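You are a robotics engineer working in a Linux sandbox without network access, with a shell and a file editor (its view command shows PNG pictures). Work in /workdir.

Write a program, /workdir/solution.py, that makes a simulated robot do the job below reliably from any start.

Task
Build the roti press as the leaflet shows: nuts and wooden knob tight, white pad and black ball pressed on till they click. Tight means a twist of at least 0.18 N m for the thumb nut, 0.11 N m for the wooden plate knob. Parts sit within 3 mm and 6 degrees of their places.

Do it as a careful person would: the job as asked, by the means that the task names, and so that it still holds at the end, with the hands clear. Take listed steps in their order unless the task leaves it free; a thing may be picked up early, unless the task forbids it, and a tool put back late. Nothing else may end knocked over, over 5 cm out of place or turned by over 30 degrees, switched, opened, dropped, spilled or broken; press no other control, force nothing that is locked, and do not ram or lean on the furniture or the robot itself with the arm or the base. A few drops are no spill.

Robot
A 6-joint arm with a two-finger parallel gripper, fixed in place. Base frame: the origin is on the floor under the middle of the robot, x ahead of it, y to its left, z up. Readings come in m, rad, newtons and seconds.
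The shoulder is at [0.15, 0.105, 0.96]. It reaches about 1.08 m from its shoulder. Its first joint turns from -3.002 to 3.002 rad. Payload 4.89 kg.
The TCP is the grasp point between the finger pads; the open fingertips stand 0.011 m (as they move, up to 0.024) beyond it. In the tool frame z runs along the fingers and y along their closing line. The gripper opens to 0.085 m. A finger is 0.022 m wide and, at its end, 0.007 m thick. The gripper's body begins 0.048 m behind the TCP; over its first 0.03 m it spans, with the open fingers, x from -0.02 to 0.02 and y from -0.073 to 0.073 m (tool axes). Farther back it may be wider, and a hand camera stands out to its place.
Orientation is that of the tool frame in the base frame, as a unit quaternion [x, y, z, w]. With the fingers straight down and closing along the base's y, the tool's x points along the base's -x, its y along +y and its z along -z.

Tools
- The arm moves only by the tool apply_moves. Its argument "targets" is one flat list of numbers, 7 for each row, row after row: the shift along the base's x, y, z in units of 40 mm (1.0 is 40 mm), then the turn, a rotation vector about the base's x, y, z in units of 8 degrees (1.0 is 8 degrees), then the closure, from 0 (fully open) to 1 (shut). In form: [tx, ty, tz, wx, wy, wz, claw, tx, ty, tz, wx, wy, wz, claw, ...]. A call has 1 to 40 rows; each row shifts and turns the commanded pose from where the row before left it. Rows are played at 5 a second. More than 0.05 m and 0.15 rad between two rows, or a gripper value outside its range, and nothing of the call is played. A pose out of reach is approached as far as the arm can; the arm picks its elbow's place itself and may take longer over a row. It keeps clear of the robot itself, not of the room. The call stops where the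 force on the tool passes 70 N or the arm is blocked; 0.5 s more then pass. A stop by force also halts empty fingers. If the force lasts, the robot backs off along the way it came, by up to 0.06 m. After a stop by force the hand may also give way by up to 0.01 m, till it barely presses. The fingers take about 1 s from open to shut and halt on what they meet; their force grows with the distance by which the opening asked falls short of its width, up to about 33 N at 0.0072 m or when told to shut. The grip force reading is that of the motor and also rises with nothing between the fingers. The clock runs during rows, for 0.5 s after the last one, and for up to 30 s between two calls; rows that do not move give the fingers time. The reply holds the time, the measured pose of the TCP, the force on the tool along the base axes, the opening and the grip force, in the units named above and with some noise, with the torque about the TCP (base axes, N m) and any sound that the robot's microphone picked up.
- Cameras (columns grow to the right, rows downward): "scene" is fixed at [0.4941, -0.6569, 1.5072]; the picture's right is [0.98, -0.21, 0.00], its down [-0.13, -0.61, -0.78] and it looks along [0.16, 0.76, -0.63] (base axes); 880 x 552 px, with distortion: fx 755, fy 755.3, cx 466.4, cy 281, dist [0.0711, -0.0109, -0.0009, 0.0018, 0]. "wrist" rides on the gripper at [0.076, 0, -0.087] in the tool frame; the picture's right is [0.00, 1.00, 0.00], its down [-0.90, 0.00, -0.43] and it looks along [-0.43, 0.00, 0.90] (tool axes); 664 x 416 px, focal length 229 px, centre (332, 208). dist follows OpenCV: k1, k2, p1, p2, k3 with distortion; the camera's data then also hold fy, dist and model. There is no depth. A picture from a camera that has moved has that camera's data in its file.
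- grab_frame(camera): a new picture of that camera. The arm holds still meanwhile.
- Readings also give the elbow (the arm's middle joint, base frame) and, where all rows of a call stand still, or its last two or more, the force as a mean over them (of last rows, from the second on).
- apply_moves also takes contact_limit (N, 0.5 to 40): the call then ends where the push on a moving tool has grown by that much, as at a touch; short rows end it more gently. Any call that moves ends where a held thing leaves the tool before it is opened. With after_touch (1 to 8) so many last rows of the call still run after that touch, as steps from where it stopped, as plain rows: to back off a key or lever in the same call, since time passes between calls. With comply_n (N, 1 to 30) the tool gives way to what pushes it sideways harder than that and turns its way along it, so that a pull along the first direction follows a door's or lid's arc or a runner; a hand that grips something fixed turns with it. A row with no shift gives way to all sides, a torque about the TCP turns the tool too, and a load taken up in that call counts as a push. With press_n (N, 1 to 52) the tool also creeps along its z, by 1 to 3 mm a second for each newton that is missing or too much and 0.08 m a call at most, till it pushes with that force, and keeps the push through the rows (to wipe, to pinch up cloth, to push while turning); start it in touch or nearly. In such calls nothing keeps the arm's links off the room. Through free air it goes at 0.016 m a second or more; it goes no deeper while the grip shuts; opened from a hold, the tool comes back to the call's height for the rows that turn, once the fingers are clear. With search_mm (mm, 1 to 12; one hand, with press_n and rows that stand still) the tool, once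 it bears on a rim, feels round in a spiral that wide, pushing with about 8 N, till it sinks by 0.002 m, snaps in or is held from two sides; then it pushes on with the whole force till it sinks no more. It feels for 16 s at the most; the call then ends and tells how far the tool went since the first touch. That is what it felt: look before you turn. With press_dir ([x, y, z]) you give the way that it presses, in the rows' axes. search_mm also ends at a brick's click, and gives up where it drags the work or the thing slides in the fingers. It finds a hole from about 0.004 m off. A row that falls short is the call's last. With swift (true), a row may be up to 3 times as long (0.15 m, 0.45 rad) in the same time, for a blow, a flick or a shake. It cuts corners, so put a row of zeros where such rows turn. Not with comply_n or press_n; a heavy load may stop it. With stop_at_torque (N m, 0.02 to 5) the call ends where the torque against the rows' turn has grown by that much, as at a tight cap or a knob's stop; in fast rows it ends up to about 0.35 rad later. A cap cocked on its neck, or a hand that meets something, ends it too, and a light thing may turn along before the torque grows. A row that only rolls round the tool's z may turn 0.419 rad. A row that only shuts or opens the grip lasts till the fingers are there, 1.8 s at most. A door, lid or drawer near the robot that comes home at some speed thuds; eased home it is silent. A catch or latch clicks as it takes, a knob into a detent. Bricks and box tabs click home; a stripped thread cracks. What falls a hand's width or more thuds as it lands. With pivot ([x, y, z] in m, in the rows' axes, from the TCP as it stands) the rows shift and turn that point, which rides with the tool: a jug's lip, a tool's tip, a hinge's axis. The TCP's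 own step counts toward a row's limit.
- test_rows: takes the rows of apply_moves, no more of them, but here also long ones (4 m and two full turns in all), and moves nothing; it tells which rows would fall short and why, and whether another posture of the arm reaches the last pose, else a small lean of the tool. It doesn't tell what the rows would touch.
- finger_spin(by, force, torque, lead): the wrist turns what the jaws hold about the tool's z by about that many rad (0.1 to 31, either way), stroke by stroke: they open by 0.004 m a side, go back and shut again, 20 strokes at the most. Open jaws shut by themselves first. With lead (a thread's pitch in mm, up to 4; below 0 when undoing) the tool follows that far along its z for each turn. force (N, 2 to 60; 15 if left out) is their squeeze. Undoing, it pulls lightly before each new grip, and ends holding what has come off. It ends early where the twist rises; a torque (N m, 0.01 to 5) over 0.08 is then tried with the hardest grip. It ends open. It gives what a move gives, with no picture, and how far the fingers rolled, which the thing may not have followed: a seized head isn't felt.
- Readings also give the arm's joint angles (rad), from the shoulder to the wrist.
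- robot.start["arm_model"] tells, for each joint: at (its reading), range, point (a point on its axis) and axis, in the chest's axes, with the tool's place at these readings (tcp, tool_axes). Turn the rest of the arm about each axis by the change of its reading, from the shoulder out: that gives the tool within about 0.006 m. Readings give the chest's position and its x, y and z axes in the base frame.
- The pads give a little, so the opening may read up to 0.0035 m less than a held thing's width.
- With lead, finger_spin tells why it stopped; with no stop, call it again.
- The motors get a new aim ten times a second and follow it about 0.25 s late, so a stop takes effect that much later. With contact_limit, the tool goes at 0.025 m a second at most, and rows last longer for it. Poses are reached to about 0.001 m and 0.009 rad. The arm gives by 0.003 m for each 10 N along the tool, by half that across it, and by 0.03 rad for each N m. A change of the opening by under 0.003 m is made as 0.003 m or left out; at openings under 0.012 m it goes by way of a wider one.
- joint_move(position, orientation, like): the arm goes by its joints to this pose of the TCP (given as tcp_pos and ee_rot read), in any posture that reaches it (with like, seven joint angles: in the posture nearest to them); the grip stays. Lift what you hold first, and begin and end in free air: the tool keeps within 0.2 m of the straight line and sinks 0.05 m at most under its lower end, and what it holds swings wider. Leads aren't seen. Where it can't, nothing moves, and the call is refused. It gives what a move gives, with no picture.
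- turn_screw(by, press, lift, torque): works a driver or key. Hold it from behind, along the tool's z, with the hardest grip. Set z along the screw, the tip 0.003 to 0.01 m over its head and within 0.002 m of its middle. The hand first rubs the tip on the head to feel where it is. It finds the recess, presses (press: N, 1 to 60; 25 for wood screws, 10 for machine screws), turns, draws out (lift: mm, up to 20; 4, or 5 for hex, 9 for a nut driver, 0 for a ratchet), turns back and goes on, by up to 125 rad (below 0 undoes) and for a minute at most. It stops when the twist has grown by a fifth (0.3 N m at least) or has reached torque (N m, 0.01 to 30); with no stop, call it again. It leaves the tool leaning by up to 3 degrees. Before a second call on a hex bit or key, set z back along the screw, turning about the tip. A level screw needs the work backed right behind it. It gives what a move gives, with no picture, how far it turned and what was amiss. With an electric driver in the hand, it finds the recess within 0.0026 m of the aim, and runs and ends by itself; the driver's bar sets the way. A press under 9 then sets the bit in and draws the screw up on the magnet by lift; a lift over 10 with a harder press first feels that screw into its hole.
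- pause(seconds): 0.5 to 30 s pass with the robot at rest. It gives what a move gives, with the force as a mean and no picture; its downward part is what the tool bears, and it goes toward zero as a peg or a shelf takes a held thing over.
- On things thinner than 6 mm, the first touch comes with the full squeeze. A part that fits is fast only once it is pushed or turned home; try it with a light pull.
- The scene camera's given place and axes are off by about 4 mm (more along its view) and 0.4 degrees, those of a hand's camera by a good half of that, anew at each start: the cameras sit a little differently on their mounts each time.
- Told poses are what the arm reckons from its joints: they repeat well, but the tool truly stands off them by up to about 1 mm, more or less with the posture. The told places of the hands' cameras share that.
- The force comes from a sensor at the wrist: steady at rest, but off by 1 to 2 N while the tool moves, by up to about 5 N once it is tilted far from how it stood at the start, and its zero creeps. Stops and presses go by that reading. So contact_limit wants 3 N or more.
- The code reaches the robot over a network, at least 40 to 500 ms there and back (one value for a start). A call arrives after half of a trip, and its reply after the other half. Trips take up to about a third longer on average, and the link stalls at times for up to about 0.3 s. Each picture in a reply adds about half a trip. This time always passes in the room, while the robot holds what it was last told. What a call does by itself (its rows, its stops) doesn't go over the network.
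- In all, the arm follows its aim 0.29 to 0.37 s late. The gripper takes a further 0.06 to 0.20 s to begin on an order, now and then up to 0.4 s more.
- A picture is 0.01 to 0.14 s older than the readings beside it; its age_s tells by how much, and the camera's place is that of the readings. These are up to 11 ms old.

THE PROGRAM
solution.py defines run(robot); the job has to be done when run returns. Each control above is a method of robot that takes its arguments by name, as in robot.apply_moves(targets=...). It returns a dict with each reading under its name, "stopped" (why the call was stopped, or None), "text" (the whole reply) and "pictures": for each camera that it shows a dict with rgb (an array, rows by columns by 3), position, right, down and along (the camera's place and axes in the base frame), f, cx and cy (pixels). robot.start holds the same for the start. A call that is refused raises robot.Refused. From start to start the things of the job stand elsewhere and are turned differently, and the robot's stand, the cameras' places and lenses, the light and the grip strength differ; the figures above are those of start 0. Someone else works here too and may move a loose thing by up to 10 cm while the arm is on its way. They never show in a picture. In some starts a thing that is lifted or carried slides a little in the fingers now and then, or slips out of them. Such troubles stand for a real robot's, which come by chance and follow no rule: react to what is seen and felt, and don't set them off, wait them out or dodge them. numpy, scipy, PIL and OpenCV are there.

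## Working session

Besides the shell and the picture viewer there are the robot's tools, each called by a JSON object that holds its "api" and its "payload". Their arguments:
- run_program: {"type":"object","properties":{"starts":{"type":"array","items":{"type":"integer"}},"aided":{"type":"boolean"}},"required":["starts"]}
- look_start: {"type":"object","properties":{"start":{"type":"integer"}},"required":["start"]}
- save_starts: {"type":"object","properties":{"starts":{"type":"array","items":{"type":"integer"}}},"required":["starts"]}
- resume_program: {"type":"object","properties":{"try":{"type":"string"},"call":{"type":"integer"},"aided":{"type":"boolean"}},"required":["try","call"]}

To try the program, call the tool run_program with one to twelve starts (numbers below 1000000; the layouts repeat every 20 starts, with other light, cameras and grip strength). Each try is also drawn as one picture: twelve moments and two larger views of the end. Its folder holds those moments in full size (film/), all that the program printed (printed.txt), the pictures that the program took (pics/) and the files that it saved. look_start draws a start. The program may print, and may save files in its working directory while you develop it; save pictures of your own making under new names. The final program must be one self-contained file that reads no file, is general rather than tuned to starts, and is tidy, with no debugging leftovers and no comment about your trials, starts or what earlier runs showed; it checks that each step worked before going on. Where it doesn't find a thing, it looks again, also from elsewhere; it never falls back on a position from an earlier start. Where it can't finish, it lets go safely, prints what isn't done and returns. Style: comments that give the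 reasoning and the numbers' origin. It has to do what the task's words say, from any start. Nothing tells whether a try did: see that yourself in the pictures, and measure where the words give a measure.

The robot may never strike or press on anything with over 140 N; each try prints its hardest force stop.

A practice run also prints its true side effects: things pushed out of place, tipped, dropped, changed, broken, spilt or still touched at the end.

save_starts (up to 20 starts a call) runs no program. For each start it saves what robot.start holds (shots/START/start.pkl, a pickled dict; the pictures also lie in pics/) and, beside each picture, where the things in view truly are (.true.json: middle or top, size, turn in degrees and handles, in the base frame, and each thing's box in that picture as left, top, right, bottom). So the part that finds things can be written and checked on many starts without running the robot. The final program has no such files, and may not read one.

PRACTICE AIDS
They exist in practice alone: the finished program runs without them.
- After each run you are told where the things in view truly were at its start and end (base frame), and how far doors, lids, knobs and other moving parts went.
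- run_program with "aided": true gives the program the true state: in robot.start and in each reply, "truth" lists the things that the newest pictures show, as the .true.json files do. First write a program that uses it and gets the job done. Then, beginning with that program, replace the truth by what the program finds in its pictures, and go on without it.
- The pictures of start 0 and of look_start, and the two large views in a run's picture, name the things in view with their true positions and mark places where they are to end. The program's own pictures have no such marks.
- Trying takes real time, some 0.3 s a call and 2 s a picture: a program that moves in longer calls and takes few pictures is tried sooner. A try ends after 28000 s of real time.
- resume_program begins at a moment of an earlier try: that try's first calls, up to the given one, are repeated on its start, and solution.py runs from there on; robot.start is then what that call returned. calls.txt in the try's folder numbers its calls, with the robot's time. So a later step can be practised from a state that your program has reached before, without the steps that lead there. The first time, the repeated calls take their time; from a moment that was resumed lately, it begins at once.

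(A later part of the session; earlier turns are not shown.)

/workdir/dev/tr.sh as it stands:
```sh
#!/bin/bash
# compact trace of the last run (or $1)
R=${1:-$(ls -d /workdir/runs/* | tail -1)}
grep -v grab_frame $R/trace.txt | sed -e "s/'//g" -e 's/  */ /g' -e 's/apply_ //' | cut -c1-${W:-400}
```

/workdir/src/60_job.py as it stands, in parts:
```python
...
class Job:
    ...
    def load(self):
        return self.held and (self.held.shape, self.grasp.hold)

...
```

View /workdir/runs/009_start6/film.png

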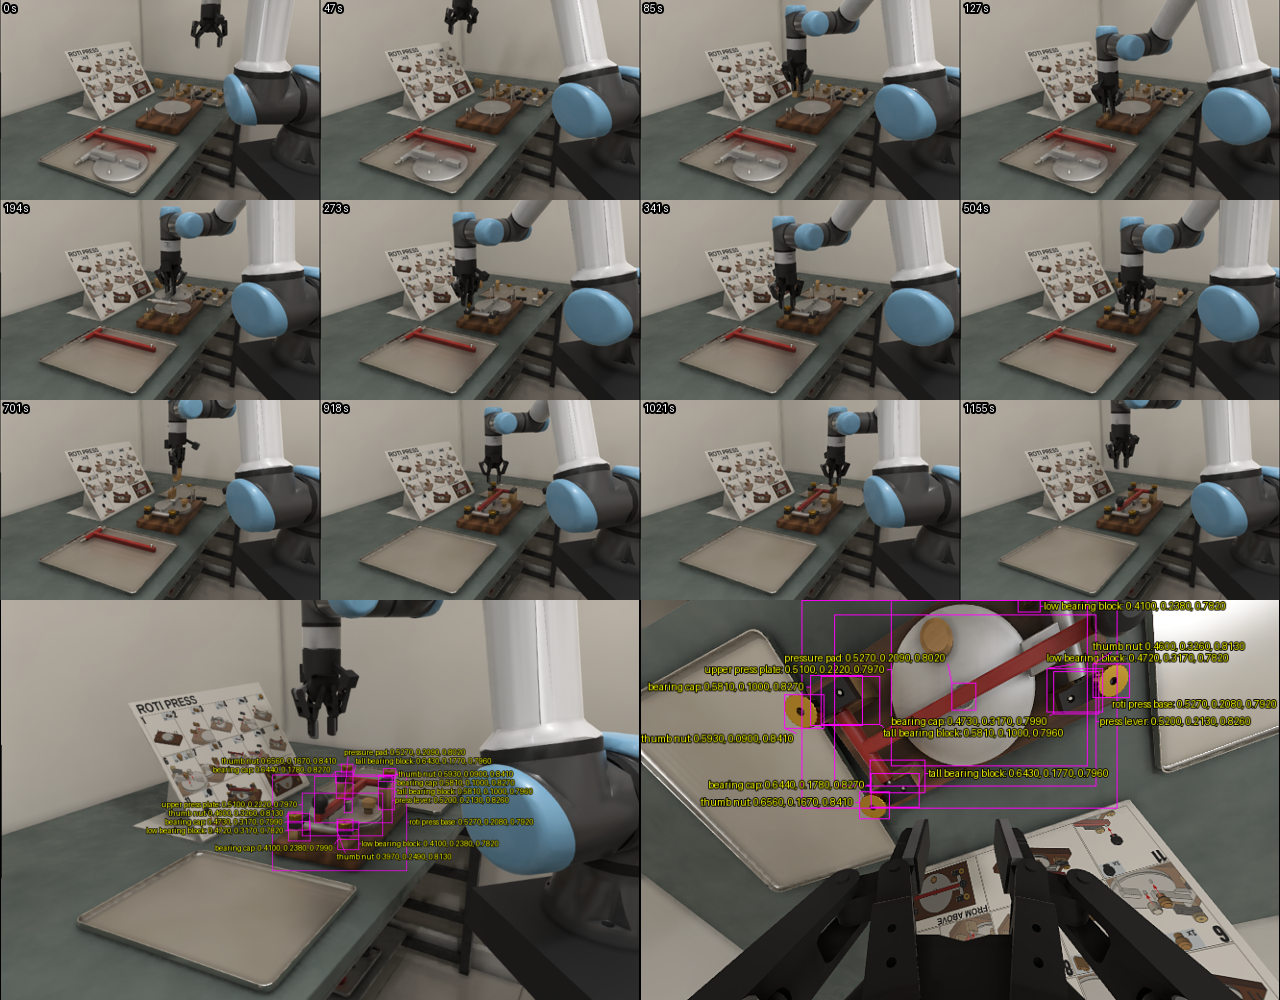

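```bash
cd /workdir && R=runs/009_start6; dev/tr.sh $R | awk '/=== step 8/,/=== step 9/' | tail -14; echo; dev/tr.sh $R | awk '/=== step 16/,0' | tail -24; echo;  dev/tr.sh $R | awk '/=== step 5/,/=== step 6/' | tail -42 | cut -c1-330
```

```text
#281 {d: 2:[ 0.23 -0.68 0.17]/[ 0.02 -0.39 0.26]/c1.00} t642 [526.8 207.6 835.6] F [ 0. 0.2 -0.2] M [-0.04 0.01 -0.01] w24.1/38
#282 {d: 2:[-0.57 0.52 0.07]/[ 0.1 0.19 -0.24]/c1.00} t643 [525.8 208.6 835.8] F [ 0. 0.4 -0.5] M [-0.07 -0.01 -0.02] w24.1/38
#283 {contact_limit: 4, d: 1:[ 0.43 -0.48 -17.13]/[-0.23 0.31 0.12]/c1.00} t645 [526.3 208.4 823.5] F [-0.6 0.5 -0.2] M [-0.07 -0.06 -0.02] w24.1/38 stopped in row 1: the force on the tool changed by as much as was asked; the commanded pose now lies on the rows line, as far along as the tool got
 touch [0.16 0.36 1.83]
#284 {press_n: 20, d: 8:[0. 0. 0.]/[0. 0. 0.]/c1.00} t647 [526.5 207.9 822.2] F [-4.68 -0.53 17.65] M [-0.17 0.08 -0.01] w24.1/37 heard: snap
 pressed 20 [ 0.4 -0.22 0.53]
#285 {press_n: 32, d: 8:[0. 0. 0.]/[0. 0. 0.]/c1.00} t650 [526.8 207.9 820.5] F [-7.37 -0.46 29.41] M [-0.22 0.07 -0.01] w24.1/37
 pressed 32 [ 0.7 -0.22 -1.17]
#286 {press_n: 45, d: 8:[0. 0. 0.]/[0. 0. 0.]/c1.00} t652 [527.3 207.8 815.1] F [-6.54 -1.34 40.1 ] M [-0.28 0.3 -0.02] w24.1/38
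 pressed 45 [ 1.08 -0.47 -6.57]
#287 {d: 1:[0. 0. 0.]/[0. 0. 0.]/c0.62} t654 [527.3 207.8 815.1] F [0.09 0.43 0.03] M [-0.06 0. -0.01] w32.0/0
#288 {d: 5:[ 0. 0. 34.5]/[0. 0. 0.]/c0.62} t656 [526.2 208.2 831.4] F [-0.19 0.56 -0.03] M [-0.06 -0.01 -0.02] w32.0/0
 placed [0.61 0.36 0. ] 0.00 0.70
 === step 9 tall block

#501 {contact_limit: 6, d: 3:[ -0.09 -0.13 -31.95]/[-0.09 -0.33 -0.09]/c0.48} t1121 [ 728.9 -138. 780.8] F [-0.2 0.9 -0.6] M [-0.12 -0.02 -0.02] w45.2/0
#502 {d: 3:[0. 0. 0.]/[0. 0. 0.]/c1.00} t1123 [ 728.9 -137.9 780.9] F [ 0.01 1. -0.33] M [-0.1 -0.03 -0.02] w30.7/38
 gripped [0. 0.08 0. ] 0.77 hold [-0.29 0.05 38.23]
#504 {d: 2:[ 0. 0. 25.]/[0. 0. 0.]/c1.00} t1124 [ 729.1 -138.3 805.5] F [-0.1 1.2 -0.6] M [-0.16 -0.02 -0.03] w30.7/38
#505 {d: 22:[-227.14 448.24 104.24]/[-0.05 0.25 51.12]/c1.00} t1130 [502. 310.6 909.8] F [ 0.27 0.86 -0.46] M [-0.12 0.03 -0.02] w30.4/38
 in hand [-1.01 0.32 0. ] 0.56 free [ 0.05 -0.96 -0.66] [ 4.18 1.79 -0. ] 0.75
 base [526.0 207.7 738.4 | -39.1 t0.0] 0.90
 carrier [0.9 -0.2 73.0 | 0.1 t0.0] 0.92
 local [ 0.05 -0.06 0. ] 0.88
#507 {d: 6:[-70.93 -28.01 -31.01]/[0.31 0.02 0.07]/c1.00} t1132 [431.3 282.7 879. ] F [ 0.37 1.18 -0.92] M [-0.21 0.1 -0.02] w30.4/38
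#508 {contact_limit: 4, d: 1:[ -0.23 -0.11 -17.21]/[-0.16 0.05 0.06]/c1.00} t1134 [430.7 283. 874.3] F [0.4 1.2 0.8] M [-0.16 -0.02 0. ] w30.4/38 stopped in row 1: the force on the tool changed by as much as was asked; the commanded pose now lies on the rows line, as far along as the tool got
 touch [-0.26 0.54 9.52]
#509 {press_n: 10, search_mm: 3, d: 5:[0. 0. 0.]/[0. 0. 0.]/c1.00} t1140 [429.4 284.3 865.5] F [0.37 1.21 6.11] M [-0.17 -0.01 -0.01] w30.4/38 the tool went since the first touch: [-0.0013, 0.0014, -0.0086] stopped in row 5: it sank and bears again, or is held from two sides; the commanded pose is now the measured one
 search [-1.5 1.93 0.72]
#510 {press_n: 20, d: 8:[0. 0. 0.]/[0. 0. 0.]/c1.00} t1142 [430.3 285.3 864.5] F [-1.61 0.03 17.15] M [-0.04 0.11 -0.01] w30.4/38
 pressed 20 [-0.54 3.02 -0.27]
#511 {press_n: 32, d: 8:[0. 0. 0.]/[0. 0. 0.]/c1.00} t1145 [430.8 285.8 864.3] F [-2.21 0.37 29.78] M [ 0.02 0.11 -0.01] w30.4/38
 pressed 32 [ 0.16 3.71 -0.46]
#512 {press_n: 45, d: 8:[0. 0. 0.]/[0. 0. 0.]/c1.00} t1147 [431.9 284.7 860.1] F [-2.46 -1.09 40.01] M [-0.19 0.04 -0.04] w30.7/38 heard: snap
 pressed 45 [ 1.53 2.42 -4.65]
#513 {d: 1:[0. 0. 0.]/[0. 0. 0.]/c0.53} t1149 [431.9 284.6 860.6] F [ 0.62 1.26 -0.52] M [-0.17 0.06 -0.02] w39.9/0
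#514 {d: 6:[ 0. 0. 42.]/[0. 0. 0.]/c0.53} t1151 [429.6 284.4 884.6] F [ 0.07 1.36 -0.08] M [-0.23 0.1 -0.03] w39.9/0
 placed [ 2.27 -0.03 0. ] -0.00 0.87
#516 {d: 12:[166.41 -46.78 68.63]/[-0.18 0.31 3.04]/c0.53} t1154 [595.8 237.1 953.5] F [ 0.07 1.31 -0.11] M [-0.21 -0.03 -0.03] w39.9/0

#142 {d: 23:[-249.76 463.34 91.89]/[-0.15 -0.32 50.85]/c1.00} t271 [523. 369.1 887. ] F [ 0.04 0.99 -0.9 ] M [-0.15 -0.05 0. ] w26.1/38
 in hand [-0.05 0.14 -0. ] 0.80 free [-0. 0.08 -0.5 ] [-0.19 -1.05 -0. ] 0.81
 base [526.2 208.3 738.4 | -39.1 t0.0] 0.88
 local [-0.07 0.01 0. ] 0.93
#144 {d: 6:[-62.48 -43.7 -38.79]/[-0.21 0.55 0.2 ]/c1.00} t273 [460.9 325. 848.5] F [ 0.04 0.7 -0.93] M [-0.12 0.06 0. ] w26.1/38
#145 {d: 2:[-0.38 0.4 -0.29]/[ 0. -0.1 -0.41]/c1.00} t274 [460.2 325.5 848.3] F [ 0.6 1.1 -1. ] M [-0.14 0.1 -0.01] w26.1/38
#146 {contact_limit: 4, d: 1:[ 0.32 -0.1 -17.09]/[ 0.04 -0.21 0.09]/c1.00} t275 [459.8 325.2 841.5] F [ 0.2 0.5 -0.3] M [-0.04 0.02 0. ] w26.1/38 stopped in row 1: the force on the tool changed by as much as was asked; the commanded pose now lies on the rows line, as far along as the tool got
 touch [-0.71 -0.18 7.29]
#147 {d: 1:[0. 0. 0.]/[0. 0. 0.]/c0.60} t277 [460.3 325.8 841.4] F [ 0.55 0.31 -0.39] M [0.01 0.08 0.01] w33.7/0
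#148 {d: 2:[ 0.44 -0.1 0.1 ]/[ 0.17 -0.55 -0. ]/c0.60} t278 [461.3 325.6 841.5] F [0. 0.9 0.1] M [-0.12 0. 0. ] w34.0/0
#149 {d: 2:[-0.56 0.1 -0. ]/[-0.21 0.29 -0. ]/c0.60} t279 [460.3 325.8 841.4] F [ 0.5 0.4 -0.6] M [-0.05 0.08 -0.01] w34.0/0
#150 {d: 8:[ 0. 0. -0.95]/[ -0.29 0.91 159.02]/c0.60} t281 [460.2 325.9 840.4] F [ 0.1 0.3 -0.3] M [-0.04 0.02 -0.01] w33.7/0
#151 {d: 1:[0. 0. 0.]/[0. 0. 0.]/c0.73} t283 [460.2 326. 840.5] F [-0.02 0.5 -0.51] M [-0.06 -0.02 0. ] w25.7/17
#152 {stop_at_torque: 0.12, d: 15:[0. 0. 0.]/[ 2.63 -4.47 -340.23]/c0.73} t288 [460.2 325.8 839.6] F [ 0.2 0.9 -3.9] M [-0.09 0.03 0.01] w25.7/17
#153 {d: 1:[0. 0. 0.]/[0. 0. 0.]/c0.60} t290 [460.6 325.8 840.7] F [ 0.1 0.67 -1.39] M [-0.17 0.1 -0.01] w34.7/0
#154 {d: 16:[ 0. 0. -0.95]/[ -1.45 2.4 340.23]/c0.60} t294 [460.6 325.9 840. ] F [0.1 0.7 0.5] M [-0.1 0.03 -0.01] w34.7/0
#155 {d: 1:[0. 0. 0.]/[0. 0. 0.]/c0.73} t295 [460.7 326. 840.2] F [0.26 0.92 0.5 ] M [-0.08 0.09 -0.01] w25.7/17
#156 {stop_at_torque: 0.12, d: 15:[0. 0. 0.]/[ 1.02 -2.61 -340.26]/c0.73} t300 [460.6 325.8 839.5] F [ 0.1 1.6 -0.6] M [-0.18 0.04 0.01] w25.1/18
#157 {d: 1:[0. 0. 0.]/[0. 0. 0.]/c0.60} t301 [460.7 325.8 839.5] F [ 0.24 1.38 -0.63] M [-0.2 0.02 0. ] w34.3/0
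#158 {d: 16:[ 0. 0. -0.95]/[ -0.15 2.8 340.35]/c0.60} t305 [460.6 325.8 839.5] F [ 0.1 0.7 -0.5] M [-0.09 0.02 0. ] w34.3/0
#159 {d: 1:[0. 0. 0.]/[0. 0. 0.]/c0.73} t306 [460.5 326. 838.3] F [-0.38 0.77 -0.24] M [-0.05 -0.05 0. ] w26.1/17
#160 {stop_at_torque: 0.12, d: 15:[0. 0. 0.]/[ 0.61 -4.72 -340.24]/c0.73} t312 [460.6 325.9 837.8] F [ 0.1 1.1 -2.8] M [-0.05 0.02 -0.01] w26.1/17
#161 {d: 1:[0. 0. 0.]/[0. 0. 0.]/c0.60} t314 [460.7 325.9 838.8] F [-0.09 0.73 -1.7 ] M [-0.13 -0.06 0. ] w34.0/0
#162 {d: 16:[ 0. 0. -0.95]/[ 0.3 3.65 340.11]/c0.60} t318 [460.4 325.7 837.5] F [-0.2 0.7 -0.4] M [-0.1 -0.02 0. ] w34.0/0
#163 {d: 1:[0. 0. 0.]/[0. 0. 0.]/c0.73} t319 [460.4 326. 837.7] F [-0.17 0.82 -0.23] M [0. 0.03 0.01] w25.7/17
#164 {stop_at_torque: 0.12, d: 15:[0. 0. 0.]/[ 0.25 -2.03 -340.26]/c0.73} t323 [460.6 325.7 837.1] F [-0.2 1.7 -0.3] M [-0.06 0.06 0.03] w25.7/17
#165 {d: 1:[0. 0. 0.]/[0. 0. 0.]/c0.60} t324 [460.3 325.8 838.1] F [ 0.17 0.81 -0.96] M [-0.09 -0.01 -0.01] w34.0/0
#166 {d: 16:[ 0. 0. -0.95]/[ -0.55 4.1 340.34]/c0.60} t328 [460.6 326. 837. ] F [-0.3 1.2 -0.9] M [-0.18 -0.04 -0.01] w34.0/0
#167 {d: 1:[0. 0. 0.]/[0. 0. 0.]/c0.73} t330 [460.5 326.1 837.1] F [-0.12 1.22 -0.98] M [-0.16 -0.04 -0.01] w25.1/17
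#168 {stop_at_torque: 0.12, d: 15:[0. 0. 0.]/[ 1.19 -3.97 -340.25]/c0.73} t335 [460.7 325.7 836.4] F [ 0.1 1.4 -3.5] M [-0.11 -0.03 -0.01] w25.1/17
#169 {d: 1:[0. 0. 0.]/[0. 0. 0.]/c0.60} t337 [460.7 325.9 837.3] F [ 0.22 0.81 -1.36] M [-0.11 0.06 0. ] w34.3/0
#170 {d: 16:[ 0. 0. -0.77]/[ -0.35 3.45 340.23]/c0.60} t341 [460.3 325.9 836.4] F [-0.1 1.1 -0.9] M [-0.17 -0.01 -0.01] w34.3/0
#171 {d: 1:[0. 0. 0.]/[0. 0. 0.]/c0.73} t342 [460.3 325.9 836.4] F [ 0.03 0.71 -0.85] M [-0.1 0.02 -0.01] w26.1/16
#172 {stop_at_torque: 0.12, d: 12:[0. 0. 0.]/[ 0.9 -2.69 -278.07]/c0.73} t347 [460.8 325.8 835.6] F [ 0.8 1. -3.3] M [-0.09 0.02 -0.02] w25.7/19
#173 {d: 1:[0. 0. 0.]/[0. 0. 0.]/c0.60} t349 [460.7 325.8 836.8] F [ 0.15 0.54 -1.76] M [-0.1 0.04 -0.01] w34.0/0
#174 {d: 7:[0. 0. 0.]/[ -0.79 2.35 153.7 ]/c0.60} t351 [460.7 325.7 836.6] F [-0.1 1.3 -0.6] M [-0.2 -0.03 -0.01] w34.0/0
#175 finger {by: 12.0, torque: 0.25, lead: 1.0} t377 [461. 326.3 836. ] F [-0.78 0.93 -0.31] M [-0.16 -0.11 -0.01] w39.3/0 fingers rolled: 3.508 strokes: 4 stopped: the twist at the wrist rose to the torque asked for
 screwed 0.00 [0.85 0.34 1.79]
#176 {d: 1:[0. 0. 0.]/[0. 0. 0.]/c0.60} t378 [461. 326.3 836. ] F [-0.79 1.03 -0.34] M [-0.18 -0.08 -0.02] w34.3/0
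#177 {d: 5:[ 0. 0. 32.]/[0. 0. 0.]/c0.60} t380 [461. 326.4 868.4] F [-0.06 1.32 -0.8 ] M [-0.2 -0.02 -0.01] w34.3/0
 placed [-0.53 -0.09 0. ] 0.00 0.89
 === step 6 thumb nut
```

```bash
cd /workdir && R=runs/009_start6; W=230 dev/tr.sh $R | awk '/=== step 0/,/=== step 1 /' | cut -c1-260 | head -70
```

```text
 === step 0 low block
#30 {d: 16:[ 54.9 312.14 -234.02]/[ 8.74 12.5 -26.81]/c0.47} t73 [798.5 51.5 836.3] F [-0.31 0.72 -0.83] M [-0.11 -0.04 0.01] w45.2/0
 overhead low block [749.8 104.7 742.7 | 132.1 t0.0] 0.88 [-0.18 0.57 0. ]
#32 {d: 5:[-47.97 52.49 -36.11]/[ 0.1 -0.05 0.22]/c0.62} t75 [750.4 103.7 800.2] F [ 0.02 1.48 -0.35] M [-0.17 0.01 0. ] w32.3/0
 both [749.8 104.8 743.7 | 132.1 t0.0] 0.92 over floor 1.34
#34 {contact_limit: 6, d: 3:[ 0.24 0.54 -25.17]/[ 0.1 -0.05 -0.34]/c0.62} t77 [750.8 104.6 775. ] F [ 0. 0.9 -0.9] M [-0.13 0.01 0.01] w32.3/0
#35 {d: 3:[0. 0. 0.]/[0. 0. 0.]/c1.00} t80 [750.8 104.6 775.2] F [-0.06 0.92 -0.53] M [-0.15 0. 0.01] w20.1/37
 gripped [-0.37 0.24 0. ] 0.84 hold [ 0.1 -0.16 31.42]
#37 {d: 2:[ 0. 0. 25.]/[0. 0. 0.]/c1.00} t81 [750.2 104.3 800.1] F [-0.7 0.8 -0.8] M [-0.12 -0.09 -0.03] w20.1/38
#38 {d: 16:[-215.17 165. 70.82]/[ 0.11 -0.04 8.59]/c1.00} t85 [535.1 269.6 870.4] F [ 0.28 0.65 -1.01] M [-0.06 0.08 0.01] w20.1/38
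 in hand [1.69 0.27 0. ] 0.64 free [-0.41 0.02 3.1 ] [ 0.33 -0.56 -0.22] 0.88
 set down low block [577.8 334.1 738.4 | 143.0 t0.0]
#40 {d: 6:[ 43.88 63.85 -80.27]/[0.01 0.1 3.14]/c1.00} t87 [579.2 333.6 789.5] F [ 0.4 1.18 -1.32] M [-0.1 -0.03 -0.01] w20.1/38
#41 {contact_limit: 5, d: 1:[ -0.22 -0.15 -29.37]/[-0.22 0.17 -0.41]/c1.00} t89 [579.4 333.7 774. ] F [0.3 0.8 0.1] M [-0.12 -0.04 0.02] w20.1/38 stopped in row 1: the force on the tool changed by as much as was asked; the command
 touch [0.42 0.25 3.87]
#42 {d: 1:[0. 0. 0.]/[0. 0. 0.]/c0.62} t90 [579.4 333.7 774. ] F [-0.2 0.93 -0.42] M [-0.14 0. 0.01] w32.3/0
#43 {d: 5:[ 0. 0. 36.]/[0. 0. 0.]/c0.62} t92 [579.5 333.6 809.5] F [-0.02 0.1 -0.31] M [ 0. -0.01 0. ] w32.3/0
 TROUBLE the low block has slid in the fingers
#44 {d: 17:[101.35 -17.64 122.21]/[-0.13 -0.05 69.56]/c0.00} t96 [681.1 315.3 932.4] F [ 0.13 0.74 -0.74] M [-0.11 0. 0. ] w85.1/0
#46 {d: 6:[-97.13 21.4 -0.63]/[ 0.14 -0.08 -0.15]/c0.00} t98 [583.6 336.5 931.3] F [ 0.15 1.11 -0.41] M [-0.1 0.09 0. ] w85.1/0
#48 {d: 6:[21.26 96.98 0.2 ]/[ 0.14 -0.08 -0.15]/c0.00} t100 [604.7 433.6 931.5] F [ 0.08 0.84 -0.46] M [-0.07 -0.02 0.01] w85.1/0
 stock upper plate:0.79 missing []
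 === step 0 low block
#50 {d: 15:[ 31.16 -142.53 -98.01]/[ -0.02 0.3 -69.78]/c0.47} t104 [636.3 291.3 833.9] F [ 0.26 0.81 -0.13] M [-0.08 0.03 0.02] w45.2/0
 overhead low block [578.5 334.1 739.8 | 143.5 t0.0] 1.00 [-0.1 0.33 0. ]
#52 {d: 5:[-56.68 42. -36.55]/[-0.04 -0.11 0.22]/c0.62} t107 [579.9 333.5 797.1] F [ 0.09 0.9 -0.74] M [-0.11 0.05 0. ] w32.0/0
 both [578.6 334.0 739.4 | 143.5 t0.0] 0.99 over floor 1.04
#54 {contact_limit: 6, d: 3:[ -0.44 0.1 -26.04]/[0.14 0.07 0.2 ]/c0.62} t109 [579. 333.5 771.6] F [ 0.5 0.8 -0.2] M [-0.09 0.1 0.02] w32.0/0
#55 {d: 3:[0. 0. 0.]/[0. 0. 0.]/c1.00} t110 [578.9 333.5 771.5] F [0.44 0.9 0.02] M [-0.13 0.06 0.02] w20.1/38
 gripped [-0.24 -0.03 0. ] 0.89 hold [-0.28 -0.11 31.97]
#57 {d: 2:[ 0. 0. 25.]/[0. 0. 0.]/c1.00} t112 [579.3 333.5 796.6] F [-0.3 0.2 -1. ] M [-0.02 -0.02 -0.02] w20.1/38
#58 {d: 6:[-44.71 -64.52 74.87]/[ 0.15 0.07 -2.86]/c1.00} t114 [534.8 268.9 870.9] F [-0.26 0.6 -0.48] M [-0.13 0.05 0.01] w20.1/38
 in hand [ 0.84 0.22 -0. ] 0.78 free [-0.05 0.08 0.79] [ 0.29 -1.09 -0.15] 0.78
 base [527.7 209.2 738.4 | -39.9 t0.0] 0.84
 local [0.09 0.07 0. ] 0.87
#60 {d: 5:[-57.96 48.31 -20.27]/[-0.38 0.08 -0.17]/c1.00} t116 [476.7 317.3 851.4] F [-0.09 1.11 -0.58] M [-0.08 0.03 0.01] w20.1/38
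#61 {contact_limit: 6, d: 2:[ 0.14 -0.09 -51.77]/[ 0.12 -0.22 -0.17]/c1.00} t117 [477. 317.3 848. ] F [-0.2 1.2 -1.2] M [-0.11 0.03 -0.01] w20.1/37 stopped in row 1: the force on the tool changed by as much as was asked; the comma
 touch [ 0.03 0.02 45.37]
#62 {press_n: 10, search_mm: 3, d: 5:[0. 0. 0.]/[0. 0. 0.]/c1.00} t127 [474.2 317.8 805.2] F [-0.74 1.03 4.4 ] M [-0.17 0.02 0.02] w20.1/38 the tool went since the first touch: [-0.0022, 0.0002, 0.0001] stopped in row 5: it sank a
 search [-2.33 0.78 2.57]
#63 {press_n: 10, search_mm: 3, d: 5:[0. 0. 0.]/[0. 0. 0.]/c1.00} t133 [474.3 316. 805.3] F [-0.22 0.44 7.21] M [-0.17 0.01 -0.01] w20.1/37 the tool went since the first touch: [-0.0006, -0.0018, 0.0001] stopped in row 5: it sank 
 search [-2.01 -0.77 2.67]
#64 {d: 6:[ 0. 0. 51.33]/[0. 0. 0.]/c1.00} t135 [473.9 316.1 856.8] F [-0.5 0.6 -1.4] M [-0.09 -0.06 -0.01] w20.1/38
 TROUBLE the low block did not go on
 === step 0 low block
#65 {d: 5:[ 60.81 -46.87 14.84]/[-0.78 0.89 -0.43]/c1.00} t136 [535.2 269.2 871.8] F [ 0.65 0.36 -0.66] M [-0.13 0.05 0. ] w20.1/38
 in hand [ 0.01 0.02 -0. ] 0.81 free [-0.58 -0.22 0.69] [ 0.75 -0.35 -0.12] 0.82
 base [527.1 208.9 738.4 | -39.5 t0.0] 0.86
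 local [0.02 0.03 0. ] 0.87
#67 {d: 5:[-60.27 46.89 -21.17]/[-0.05 0.33 0.37]/c1.00} t138 [475. 315.8 850.2] F [ 0.2 0.89 -0.76] M [-0.02 0.07 0. ] w20.1/38
#68 {contact_limit: 6, d: 2:[ -0.07 0.29 -50.57]/[-0.25 -0.21 -0.1 ]/c1.00} t141 [474.8 316.4 808.9] F [-0.2 1.3 -0.3] M [-0.12 0.04 -0.01] w20.1/38 stopped in row 2: the force on the tool changed by as much as was asked; the comm
 touch [-0.01 0.36 6.27]
#69 {press_n: 10, search_mm: 3, d: 5:[0. 0. 0.]/[0. 0. 0.]/c1.00} t148 [472.4 316.4 805.1] F [-0.52 1.16 6.75] M [-0.11 0.06 -0.01] w20.1/38 the tool went since the first touch: [-0.0025, -0.0003, 0.0] stopped in row 5: it sank an
 search [-2.3 0.46 2.47]
#70 {d: 1:[0. 0. 0.]/[0. 0. 0.]/c0.67} t149 [472.7 316.6 805. ] F [ 0.44 0.41 -0.37] M [-0.09 0.11 0.01] w28.4/0
#71 {d: 5:[ 0. 0. 36.]/[0. 0. 0.]/c0.67} t151 [472.8 316.8 841.3] F [-0.18 1.06 -0.44] M [-0.18 -0.04 -0.02] w28.4/0
 placed [0.73 1.5 0. ] -0.44 0.88
 === step 1 low block
```

```bash
cd /workdir && W=200 dev/tr.sh runs/009_start1 | awk '/=== step 9/,0' | head -24; echo;  grep -v '^#' runs/009_start1/trace.txt | sed -e 's/  */ /g'| awk '/=== step 1 /,/=== step 2/'; echo;  W=200 dev/tr.sh runs/009_start2 | awk '/=== step 14/,0' | head -14; echo;  W=200 dev/tr.sh runs/009_start0 | awk '/=== step 14/,0' | head -9
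```

```text
 === step 9 tall block
#285 {d: 19:[ 352.78 -120.73 10.83]/[ 0.4 0.24 26.59]/c0.47} t681 [846.5 102.6 851.6] F [ 0.14 -0.57 0.39] M [0.08 0. 0.02] w45.5/0
 overhead tall block [813.5 40.8 743.7 | 61.7 t0.0] 0.94 [0.35 0.52 0. ]
#287 {d: 5:[-33.51 -60.9 -22.11]/[-0.45 -0.14 0.38]/c0.62} t683 [812.6 42.1 828.4] F [ 0.38 -0.66 0.11] M [ 0.05 0.11 -0.01] w31.7/0
 both [813.5 40.8 743.8 | 61.7 t0.0] 0.97 over floor 1.04
#289 {contact_limit: 6, d: 3:[ 0.54 -0.4 -30.16]/[ 0. -0. -0.31]/c0.62} t685 [812.8 41.1 798.7] F [-0.5 -0.2 0.5] M [ 0.03 -0.07 -0.01] w31.7/0
#290 {d: 3:[0. 0. 0.]/[0. 0. 0.]/c1.00} t687 [812.8 41.1 799. ] F [-0.16 -0.1 1.04] M [ 0.02 -0.03 0. ] w20.0/34
 gripped [ 0.15 -0.19 0. ] 0.85 hold [-0.65 -0.16 55. ]
#292 {d: 2:[ 0. 0. 25.]/[0. 0. 0.]/c1.00} t688 [813.5 41.5 823.6] F [-0.3 -0.5 -0.4] M [ 0.07 -0.05 0. ] w20.0/34
#293 {d: 19:[-196.88 331.27 99.51]/[ -0. 0. -25.9]/c1.00} t693 [616.1 372.6 922.8] F [-0.31 0.04 0.34] M [-0.01 -0.06 0.01] w20.0/34
 in hand [ 0. 0. -0.] 0.00 free [ 0. 0. -0.] [0. 0. 0.] 0.00
 set down tall block [519.6 398.4 738.8 | 132.7 t0.0]
#295 {d: 21:[ -96.68 26.48 -108.74]/[ 0.03 0.11 97.22]/c1.00} t698 [519.1 398.8 814.7] F [-0.32 -0.75 -0.22] M [ 0.12 -0.09 0.01] w20.0/34
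#296 {contact_limit: 5, d: 1:[ 0.32 0.28 -30.64]/[-0.05 0.04 -0. ]/c1.00} t699 [519.3 398.4 803.5] F [-0.2 -0.5 1. ] M [ 0.07 -0.05 -0.01] w20.0/33 stopped in row 1: the force on the tool changed by a
 touch [-0.12 -0.68 9.44]
#297 {d: 1:[0. 0. 0.]/[0. 0. 0.]/c0.62} t701 [519.3 398.4 803.5] F [-0.31 -0.48 0.81] M [ 0.08 -0.04 -0.01] w32.3/0
#298 {d: 6:[ 0. 0. 41.]/[0. 0. 0.]/c0.62} t702 [518.6 398.6 844.2] F [-0.7 -0.25 -0.8 ] M [ 0.04 -0.11 -0.01] w32.3/0
 TROUBLE the tall block has slid in the fingers
#299 {d: 20:[103.56 -3.01 87.86]/[ 0.14 0.03 -92.09]/c0.00} t707 [622.6 394.9 931.9] F [-0.48 -0.46 0.58] M [ 0.08 -0.09 -0.01] w85.1/0
#301 {d: 6:[-99.13 7.54 -0.06]/[-0.07 -0.15 -0.23]/c0.00} t709 [523.2 402.7 931.5] F [-0.05 -0.19 0.34] M [0.03 0.05 0. ] w85.1/0
#303 {d: 6:[ 7.51 98.57 0.42]/[-0.11 -0.04 0.28]/c0.00} t711 [530.9 501.2 932.5] F [ 0.04 -0.73 0.42] M [ 0.22 0.01 -0.02] w85.1/0
 stock missing []
 === step 9 tall block
#305 {d: 18:[ 17.87 -166.8 -85.16]/[ -0.12 0.1 -105.21]/c0.47} t716 [549.2 335. 847.1] F [ 0.12 0.11 -0.22] M [-0.02 -0.02 0. ] w45.1/0

 === step 1 low block
 overhead low block [924.6 231.8 739.5 | 46.1 t0.0] 0.91 [0.4 0.19 0. ]
 both [924.3 231.8 740.3 | 46.1 t0.0] 0.92 over floor 1.49
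 gripped [0.04 0.28 0. ] 0.80 hold [ 0.36 0.11 28.73]
 in hand [ 0.58 0.05 -0. ] 0.67 free [-0.4 0.16 1.35] [-0.41 -2.48 0.49] 0.86
 base [496.1 225.2 738.8 | 35.5 t0.0] 0.93
 local [ 0.03 -0.01 0. ] 0.94
 touch [-0.16 0.41 46.39]
 search [-1.67 0.11 3.4 ]
 search [-1.5 -0.02 3.3 ]
 TROUBLE the low block did not go on
 === step 1 low block
 in hand [-0.02 0. 0. ] 0.65 free [-0.84 -0.02 1.16] [ 0.01 -2.24 0.1 ] 0.85
 base [496.1 224.8 738.8 | 35.5 t0.0] 0.94
 local [ 0.05 -0.02 0. ] 0.94
 touch [-0.69 -0. 3.12]
 search [-1.67 0.12 2.92]
 search [-3.49 0.71 2.51]
 TROUBLE the low block did not go on
 === step 1 low block
 in hand [-0.25 -0.06 0. ] 0.70 free [-0.79 -0.06 0.61] [-0.06 -2.34 0.1 ] 0.81
 base [494.2 224.1 738.8 | 35.0 t0.0] 0.93
 local [-0. -0.02 0. ] 0.93
 touch [ 0.49 0.33 45.43]
 search [-1.63 -0.11 2.63]
 search [-1.12 -0.96 2.43]
 placed [1.72 1.25 0. ] -0.75 0.88
 === step 2 upper plate

 === step 14 thumb nut
#360 {d: 19:[ 365.69 -186.75 -49.21]/[ 0.49 0.07 44.8 ]/c0.47} t728 [974.7 30.2 830.4] F [-0.19 0.11 -0.03] M [-0.03 -0.06 0. ] w44.8/0
 overhead thumb nut [969.4 14.4 740.0 | 0.0 t0.0] 0.83 [0. 0.06 0. ]
#362 {d: 5:[ -4.46 -16.75 -39.36]/[ 0.04 -0.34 0.3 ]/c0.55} t730 [969.8 13.2 791.3] F [-0.3 0.14 0.08] M [-0.03 -0.06 0. ] w38.1/0
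 both [969.4 14.3 739.5 | 0.0 t0.0] 0.79 over floor 0.65
#364 {contact_limit: 6, d: 3:[ 0.4 0.32 -22.17]/[ 0.1 0.13 -0.17]/c0.55} t732 [970.3 14.1 769. ] F [-0.4 0.2 0.5] M [-0.04 -0.05 0. ] w38.1/0
#365 {d: 3:[0. 0. 0.]/[0. 0. 0.]/c1.00} t734 [970.3 14.1 769.2] F [-0.29 0.07 0.6 ] M [ 0. -0.04 0. ] w25.3/29
 gripped [0.17 1.04 0. ] 0.83 hold [-0.05 0.12 29.36]
#367 {d: 2:[ 0. 0. 22.]/[0. 0. 0.]/c1.00} t735 [970.2 14.2 790.9] F [-0.5 -0.2 -0.7] M [ 0.01 -0.07 0. ] w25.3/29
#368 {d: 21:[-366.46 285.13 125.29]/[ 0.1 0.13 -0.26]/c1.00} t740 [604.2 299.3 917.2] F [-0.54 0.06 -0.21] M [ 0.03 -0.07 -0.01] w25.3/29
 in hand [-0. 0. 0.] 0.00 free [-0. 0. 0.] [0. 0. 0.] 0.00
 set down thumb nut [609.2 322.5 738.8 | 46.5 t0.0]
#370 {d: 9:[ 5.98 22.46 -129. ]/[-0.67 -0.31 46.48]/c1.00} t743 [610.1 321.8 787.5] F [-0.12 0.13 -0.19] M [ 0. -0.03 0. ] w25.3/29
#371 {contact_limit: 5, d: 1:[ 0.08 -0.04 -29.3 ]/[0.1 0.11 0.11]/c1.00} t745 [609.8 322. 769. ] F [-0.8 0. 0.8] M [-0.04 -0.08 0.01] w25.3/29 stopped in row 1: the force on the tool changed by as muc

 === step 14 thumb nut
#393 {d: 21:[ 461.28 -249.84 -44.49]/[ -0.15 0.06 -25.78]/c0.47} t807 [971.1 54.7 831.2] F [-0.28 0.37 -0.19] M [-0.05 -0.13 0.01] w44.8/0
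 overhead thumb nut [986.1 6.4 740.9 | 0.0 t0.0] 0.86 [-0.91 -0.34 0. ]
#395 {d: 5:[ 13.08 -49.11 -38.29]/[ 4.42 -4.66 -0.04]/c0.55} t809 [983.9 4.8 793.3] F [-0.98 0.42 0.03] M [-0.1 -0.24 -0.01] w38.0/0
 both [985.3 6.4 742.7 | 0.0 t0.0] 0.84 over floor -0.03
#397 {contact_limit: 6, d: 3:[ -0.64 0.7 -21.59]/[-0.23 -0.01 -0.13]/c0.55} t811 [984.6 5.3 776.4] F [-1.6 0.6 1.3] M [-0.05 -0.2 0. ] w38.0/0 stopped in row 3: the force on the tool changed by as muc
#398 {d: 1:[-1.34 0.2 18.33]/[-0.07 0.18 -0.11]/c0.55} t812 [982.5 5.8 793.8] F [-1.2 0.4 -0.1] M [-0.05 -0.19 -0.02] w38.0/0
 TROUBLE the fingers met something beside the thumb nut
#399 {d: 10:[-31.8 -61.47 138.03]/[ -2.37 6.18 -44.63]/c0.00} t815 [950.6 -55.4 931.8] F [-0.83 0.77 0.14] M [-0.14 -0.11 -0.03] w85.3/0
```

```bash
cd /workdir && python3 - <<'EOF'
import json
m=json.load(open('runs/009_start6/meta.json'))
print(m['36']['truth'][:2])
EOF
for s in 0 1 2 6; do echo start $s; grep -v '^#' runs/009_start$s/trace.txt | sed -e 's/  */ /g' | grep -E 'step|in hand|touch|search|placed|screwed|pressed' | awk '/step/{printf "\n%s %s %s:", $3,$4,$5; next}{printf "%s", $0}' | sed -e 's/in hand//' | cut -c1-260; done
```

```text
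[{'name': 'roti press base', 'centre': [0.529, 0.209, 0.792], 'size': [0.31, 0.17, 0.104], 'yaw': -40.0, 'tilt': 0, 'foot_top_z': [0.74, 0.844]}, {'name': 'upper press plate', 'centre': [0.242, 0.464, 0.757], 'size': [0.193, 0.15, 0.027], 'yaw': -132.0, 'tilt': 0, 'foot_top_z': [0.744, 0.771]}]
start 0

0 low block:  [-0.28 0.01 -0. ] 0.76 free [ 0.02 0. -0.2 ] [0.03 1.07 0.05] 0.80 touch [-0.29 -0.49 0.92] placed [-0.41 0.38 0. ] -0.15 0.80
1 low block: touch [-0.12 0.28 0.85]  [ 0.03 -0.03 0. ] 0.83 free [ 0.44 0.06 -0.52] [-0.07 1.18 0.02] 0.91 touch [ 0.23 -0.19 0.33] placed [0.35 0.24 0. ] 0.15 0.85
2 upper plate:  [0.13 0.01 0. ] 0.68 free [ 0.1 0.18 -0.09] [0.35 0.02 0.33] 0.73 touch [-0.06 0.26 -0.23] placed [-0.44 -0.33 0. ] 0.83 0.83
3 cap :  [ 0.08 0.12 -0. ] 0.91 free [-0.44 -0.01 0.51] [ 0.1 -0.84 -0.05] 0.90 touch [ 0.3 -0.38 0.99] placed [-0.95 -0.08 0. ] 0.37 0.72
4 cap :  [-0.19 0.27 0. ] 0.52 free [-0.24 0.01 -0.45] [ 0.3 -2.55 -0.01] 0.80 touch [ 0.23 -0.09 0.81] placed [-0.54 -0.3 0. ] 0.18 0.87
5 thumb nut:  [-0.17 -0.05 -0. ] 0.78 free [-0.26 0. -0.05] [-0.35 -0.78 0. ] 0.87 touch [-0.17 0.25 6.16] screwed -0.01 [-0.55 -0.01 0.86] placed [-0.15 0.3 0. ] -0.00 0.89
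6 thumb nut:  [-0.2 0.08 -0. ] 0.85 free [-0.08 0.16 -0.53] [-0.29 -1.24 0.01] 0.87 touch [-0.39 -0.07 6.64] screwed -0.00 [-0.75 -0.14 1.54] placed [-0.15 0.01 0. ] 0.00 0.89
7 wooden knob:  [-0.05 0.02 -0. ] 0.75 free [ 0.39 -0.03 0.59] [ 0.01 1.42 -0. ] 0.87 touch [-0.54 -0.02 6.89] screwed -0.00 [-0.48 -0.65 1.09] placed [-0.31 -0.78 0. ] -0.00 0.76
8 white pad:  [-0.26 0.07 -0. ] 0.87 free [-0.57 0.05 -0.02] [ 0.34 -1.12 0. ] 0.87 touch [0.28 0.04 1.59] pressed 20 [ 0.06 -0.01 0.19] pressed 32 [ 1.08 -0.03 -6.11] pressed 45 [ 1.18 -0.03 -6.11] placed [0.38 0.68 0. ] -0.00 0.65
9 tall block:  [0.07 0.02 0. ] 0.73 free [ 0.31 -0.19 -0.84] [ 0.32 -0.68 0.04] 0.87 touch [-0.27 0.1 1.12] placed [ 0.4 -0.17 0. ] -0.12 0.88
10 tall block: touch [-0.29 -0. 0.77]  [-0.13 -0.04 -0. ] 0.94 free [-0.37 -0.01 -0.04] [-0.03 -0.48 0.19] 0.95 touch [-0.17 -0.06 1.31] placed [-0.18 0.14 0. ] -0.07 0.87
11 lever :  [-0.03 0.04 -0. ] 0.64 free [-0.03 0.03 2.65] [ 0.28 -1.53 0.11] 0.96 touch [ 0.27 -0.16 0.34] placed [-0.91 0.31 0. ] 0.00 0.81
12 cap : touch [0.17 0.34 1.07]  [-0.02 0.24 0. ] 0.90 free [-0.64 0.04 0.74] [ 0.26 -0.5 -0.08] 0.89 touch [ 0.12 -0.08 1.26] placed [-0.44 -0.06 0. ] -0.07 0.82
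13 cap : touch [-0.12 0.03 1.29]  [-0.02 -0.03 -0. ] 0.87 free [-0.58 -0.07 0.41] [ 0.18 -1.5 -0.03] 0.88 touch [ 0.26 -0. 0.28] placed [0.15 0.6 0. ] -0.03 0.93
14 thumb nut:
14 thumb nut:
14 thumb nut:
14 thumb nut:
start 1

0 low block:  [-0.1 0.01 -0. ] 0.86 free [-0.28 -0.05 0.03] [ 0.23 -0.46 -0.15] 0.89 touch [-0.45 -0.06 0.69] placed [ 0.2 -0.58 0. ] 0.90 0.86
1 low block:  [ 0.58 0.05 -0. ] 0.67 free [-0.4 0.16 1.35] [-0.41 -2.48 0.49] 0.86 touch [-0.16 0.41 46.39] search [-1.67 0.11 3.4 ] search [-1.5 -0.02 3.3 ]
1 low block:  [-0.02 0. 0. ] 0.65 free [-0.84 -0.02 1.16] [ 0.01 -2.24 0.1 ] 0.85 touch [-0.69 -0. 3.12] search [-1.67 0.12 2.92] search [-3.49 0.71 2.51]
1 low block:  [-0.25 -0.06 0. ] 0.70 free [-0.79 -0.06 0.61] [-0.06 -2.34 0.1 ] 0.81 touch [ 0.49 0.33 45.43] search [-1.63 -0.11 2.63] search [-1.12 -0.96 2.43] placed [1.72 1.25 0. ] -0.75 0.88
2 upper plate:  [ 0.05 0.07 -0. ] 0.76 free [ 0.04 0.14 -0.43] [ 0.31 -0.41 -0.14] 0.84 touch [-0.21 -0.13 -0.18] placed [-0.42 0.17 0. ] 0.69 0.83
3 cap :  [-0.04 -0.06 0. ] 0.70 free [-0.47 -0.24 0.16] [ 0. -2.46 0.04] 0.87 touch [-0.16 0.08 1.22] placed [-0.1 -0.56 0. ] 0.08 0.85
4 cap :  [-0.01 0.02 -0. ] 0.92 free [-0.35 0.02 0.07] [-0.28 -1.84 0.07] 0.91 touch [-0.19 0.02 1.16] placed [-0.28 -0.54 0. ] -0.26 0.92
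5 thumb nut:  [ 0.02 -0.09 0. ] 0.84 free [-0.12 -0.02 0.08] [-0.35 -0.37 -0. ] 0.84 touch [ 0.1 -0.39 6.96] screwed -0.00 [-0.1 -0.29 1.86] placed [ 0.54 -0.24 0. ] 0.00 0.89
6 thumb nut:  [-0.04 0.07 0. ] 0.85 free [-0.01 0.05 -0.34] [ 0.18 -0.89 -0. ] 0.85 touch [-0.47 -0.09 7.05] screwed -0.00 [-0.15 0.03 2.25] placed [-0.17 0.35 0. ] -0.00 0.89
7 wooden knob:  [ 0.2 -0. 0. ] 0.86 free [ 0.52 -0.01 0.59] [-0. 1.58 -0. ] 0.90 touch [-0.34 0.52 8.76] search [-0.9 -0.36 7.36] screwed 0.00 [-0.71 1.47 2.18] placed [-0.98 -0.17 0. ] -0.00 0.68
8 white pad:  [-0.32 0.01 -0. ] 0.95 free [-0.44 0.15 0.25] [-1.87 1.26 -0. ] 0.81 touch [0.08 0.1 1.98] pressed 20 [0.26 0.06 0.78] pressed 32 [0.4 0.14 0.78] pressed 45 [0.56 0.15 0.69] placed [ 0.78 -0.6 0. ] -0.00 0.68
9 tall block:  [ 0. 0. -0.] 0.00 free [ 0. 0. -0.] [0. 0. 0.] 0.00 touch [-0.12 -0.68 9.44]
9 tall block:  [ 0. -0. -0.] 0.00 free [ 0. -0. -0.] [0. 0. 0.] 0.00 touch [-0.09 0.5 1.26]
9 tall block:  [0. 0. 0.] 0.00 free [0. 0. 0.] [0. 0. 0.] 0.00 touch [ 0.14 -0.54 1.53]
9 tall block:  [ 0. -0. 0.] 0.00 free [ 0. -0. 0.] [0. 0. 0.] 0.00 touch [-0.24 0.15 1.12]
start 2

0 low block:  [-0.38 -0.08 0. ] 0.79 free [-0.05 0.03 -0.82] [-0.35 -1.9 0.18] 0.80 touch [-0.21 0.52 0.65] placed [0.28 0.69 0. ] -0.03 0.84
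1 low block:  [-0.26 0. 0. ] 0.76 free [-0.46 0.06 -0.02] [-0.19 -1.9 0.3 ] 0.77 touch [-0.21 -0.03 1.31] placed [-0.09 -0.83 0. ] -0.70 0.82
2 upper plate:  [ 0.08 -0.01 0. ] 0.66 free [-0.03 0.1 -0.35] [ 0.27 -0.09 0.06] 0.74 touch [ 0.47 -0. -0.47] placed [-0.28 -0.07 0. ] 1.03 0.89
3 cap :  [0.07 0.06 0. ] 0.86 free [-0.24 0.15 -0.02] [-0.14 -1.91 0.05] 0.86 touch [-0.31 0.24 1.15] placed [ 0.19 -0.25 0. ] 0.36 0.84
4 cap :  [ 0.19 -0.01 0. ] 0.93 free [-0.65 0.11 0.65] [ 0.22 -2.21 -0. ] 0.92 touch [-0.02 0.39 1.45] placed [ 0.01 -0.73 0. ] -0.52 0.82
5 thumb nut:  [-0.07 0.06 -0. ] 0.89 free [-0.16 -0.01 -0.14] [ 0.3 -0.77 0. ] 0.89 touch [-0.86 0.07 7.41] screwed -0.01 [-0.38 -0.1 2.31] placed [ 0.15 -0.2 0. ] 0.00 0.93
6 thumb nut:  [-0.02 0.18 0. ] 0.86 free [-0.16 0.25 0.1 ] [-0.42 -0.41 -0. ] 0.88 touch [-0.77 0.27 7.16] screwed -0.01 [-0.25 0.29 2.16] placed [-0.05 0.22 0. ] 0.00 0.89
7 wooden knob:  [0.05 0. 0. ] 0.72 free [ 0.34 -0.16 0.71] [ 0.31 1.22 -0. ] 0.78 touch [-0.12 -0.05 6.99] screwed 0.00 [-0.11 0.27 1.79] placed [-0.57 -1.09 0. ] -0.00 0.66
8 white pad:  [-0.31 -0.06 0. ] 0.92 free [-0.25 0.02 0.66] [-0.7 5.39 0.02] 0.88 touch [0.49 0.51 2.09] pressed 20 [ 0.45 0.44 -0.31] pressed 32 [ 0.88 0.79 -6.21] pressed 45 [ 0.92 0.62 -6.31] placed [ 0.47 -0.56 0. ] 0.00 0.48
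9 tall block:  [-0.2 0.06 -0. ] 0.94 free [-0.48 0.08 0.31] [-0.14 -0.5 0.12] 1.00 touch [-0.23 0.26 1.9 ] placed [1.03 0.27 0. ] -0.30 0.89
10 tall block:  [-0.07 -0.01 -0. ] 1.00 free [ 0.06 -0.03 -0.38] [0.03 0.16 0.08] 1.00 touch [ 0. -0.34 0.74] placed [-0.06 -0.02 0. ] -0.02 0.86
11 lever :  [0. 0.25 0. ] 0.68 free [0. 0.06 3.37] [ 0.26 -0.27 0.33] 0.93 touch [-0.39 0.09 0.61] placed [0.28 0.13 0. ] 0.06 0.85
12 cap :  [ 0.14 -0.11 -0. ] 0.93 free [-0.41 -0.04 0.29] [ 0.2 -2.2 0. ] 0.94 touch [-0.36 0.16 1.58] placed [ 0.31 -0.61 0. ] -0.32 0.84
13 cap : touch [-0.33 0.34 0.84]  [ 0.03 -0.17 0. ] 0.91 free [-0.3 -0.11 -0. ] [-0.21 -2.35 0.01] 0.93 touch [ 0.56 -0.05 0.91] placed [ 0.47 -1.11 0. ] -0.17 0.89
14 thumb nut:  [-0. 0. 0.] 0.00 free [-0. 0. 0.] [0. 0. 0.] 0.00 touch [-0.38 0.24 0.8 ]
14 thumb nut:  [-0. -0. 0.] 0.00 free [-0. -0. 0.] [0. 0. 0.] 0.00 touch [ 0.12 -0.04 0.07]
14 thumb nut:  [0. 0. 0.] 0.00 free [0. 0. 0.] [0. 0. 0.] 0.00 touch [-0.06 -0.36 -0.07]
14 thumb nut:  [ 0. -0. 0.] 0.00 free [ 0. -0. 0.] [0. 0. 0.] 0.00 touch [-0.02 0.09 0.44]
start 6

0 low block:  [1.69 0.27 0. ] 0.64 free [-0.41 0.02 3.1 ] [ 0.33 -0.56 -0.22] 0.88 touch [0.42 0.25 3.87]
0 low block:  [ 0.84 0.22 -0. ] 0.78 free [-0.05 0.08 0.79] [ 0.29 -1.09 -0.15] 0.78 touch [ 0.03 0.02 45.37] search [-2.33 0.78 2.57] search [-2.01 -0.77 2.67]
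0 low block:  [ 0.01 0.02 -0. ] 0.81 free [-0.58 -0.22 0.69] [ 0.75 -0.35 -0.12] 0.82 touch [-0.01 0.36 6.27] search [-2.3 0.46 2.47] placed [0.73 1.5 0. ] -0.44 0.88
1 low block:  [-0.21 0. -0. ] 0.82 free [-0.69 0.11 0.57] [-0.26 -0.58 -0.23] 0.77 touch [0.01 0.06 0.96] placed [-0.12 -0.58 0. ] 0.08 0.83
2 upper plate:  [0.07 0.16 0. ] 0.71 free [0.18 0.28 0. ] [ 0.33 -0.4 -0.2 ] 0.78 touch [ 0.32 0.01 -0.06] placed [-0.51 0.33 0. ] 0.74 0.88
3 cap :  [0.09 0.07 0. ] 0.85 free [-0.14 0.19 -0.01] [-0.15 -1.61 0.04] 0.86 touch [0.25 0.42 1.44] placed [ 0.26 -1.43 0. ] -0.01 0.87
4 cap :  [ 0.01 -0.01 0. ] 0.84 free [-0.19 -0.02 0.22] [ 0.1 -0.24 -0.16] 0.83 touch [ 0.17 -0.34 1.88] placed [-0.54 -0.75 0. ] -0.27 0.84
5 thumb nut:  [-0.05 0.14 -0. ] 0.80 free [-0. 0.08 -0.5 ] [-0.19 -1.05 -0. ] 0.81 touch [-0.71 -0.18 7.29] screwed 0.00 [0.85 0.34 1.79] placed [-0.53 -0.09 0. ] 0.00 0.89
6 thumb nut:  [0.02 0. 0. ] 0.86 free [-0.17 0.04 0.17] [-0.12 -0.37 -0. ] 0.84 touch [-0.34 0.01 7.29] screwed 0.00 [1.28 0.26 1.19] placed [ 0.32 -0.38 0. ] -0.00 0.87
7 wooden knob:  [-0.06 -0.04 -0. ] 0.80 free [ 0.43 -0.02 0.32] [ 0.04 1.4 -0. ] 0.89 touch [-0.21 0.03 6.42] screwed -0.01 [0.57 0.9 1.52] placed [ 0.82 -0. 0. ] -0.00 0.65
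8 white pad:  [-0.28 0.04 -0. ] 0.90 free [ 0.08 -0.04 -0.35] [0.77 4.99 0.02] 0.81 touch [0.16 0.36 1.83] pressed 20 [ 0.4 -0.22 0.53] pressed 32 [ 0.7 -0.22 -1.17] pressed 45 [ 1.08 -0.47 -6.57] placed [0.61 0.36 0. ] 0.00 0.70
9 tall block:  [-0.08 0.07 -0. ] 0.83 free [-0.04 -0. 0.46] [ 0.44 0.55 -0.3 ] 0.89 touch [ 0.07 -0.11 1.26] placed [-0.31 0.35 0. ] 0.17 0.87
10 tall block:  [ 0.01 0.12 -0. ] 0.78 free [ 0.05 0.08 -0.66] [ 0.04 -1.07 0.02] 0.83 touch [ 0.37 -0.24 0.93] placed [-0.41 -0.36 0. ] -0.23 0.81
11 lever :  [ 0.01 0.27 -0. ] 0.90 free [-0.01 0.26 2.4 ] [ 0.73 -0.63 -0.23] 0.97 touch [ 0.49 -0.68 0.46] placed [ 1.45 -0.4 0. ] 0.05 0.74
12 cap : touch [0.09 0.43 1.57]  [ 0.41 0.03 -0. ] 0.71 free [-0.25 0.04 -0.21] [ 0.08 -2.81 0.09] 0.89 touch [ 0.53 -0.26 1.53] placed [-0.26 -0.78 0. ] -0.22 0.89
13 cap : touch [ 0.42 -0.05 1.57]  [ 0.24 -0.02 -0. ] 0.90 free [ 0.35 0.02 -0.45] [-0.08 -1.1 0.01] 0.91 touch [ 0.02 -0.06 1.31] placed [-0.35 -0.82 0. ] -0.28 0.91
14 thumb nut:  [-0.03 0.03 -0. ] 0.78 free [-0.02 0.03 -0.42] [-0.07 -1.09 0. ] 0.79 touch [-0.05 0.12 6.31] screwed -0.00 [-0.01 0.01 1.01] placed [-0.09 -0.21 0. ] -0.00 0.89
15 thumb nut: touch [ 0.57 -0.42 -0.22]  [ 0.07 0.05 -0. ] 0.83 free [-0.17 0.02 0.2 ] [ 0.3 -0.57 0. ] 0.85 touch [-0. -0.15 10.63] search [ 0. -0.1 6.93] screwed -0.00 [-0.43 0.48 1.93] placed [0.03 0.29 0. ] -0.00 0.86
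16 black ball:  [-1.01 0.32 0. ] 0.56 free [ 0.05 -0.96 -0.66] [ 4.18 1.79 -0. ] 0.75 touch [-0.26 0.54 9.52] search [-1.5 1.93 0.72] pressed 20 [-0.54 3.02 -0.27] pressed 32 [ 0.16 3.71 -0.46] pressed 45 [ 1.53 2.42 -4.65] placed [ 2.27 -0.03 0. ] -0.00 0.87
```

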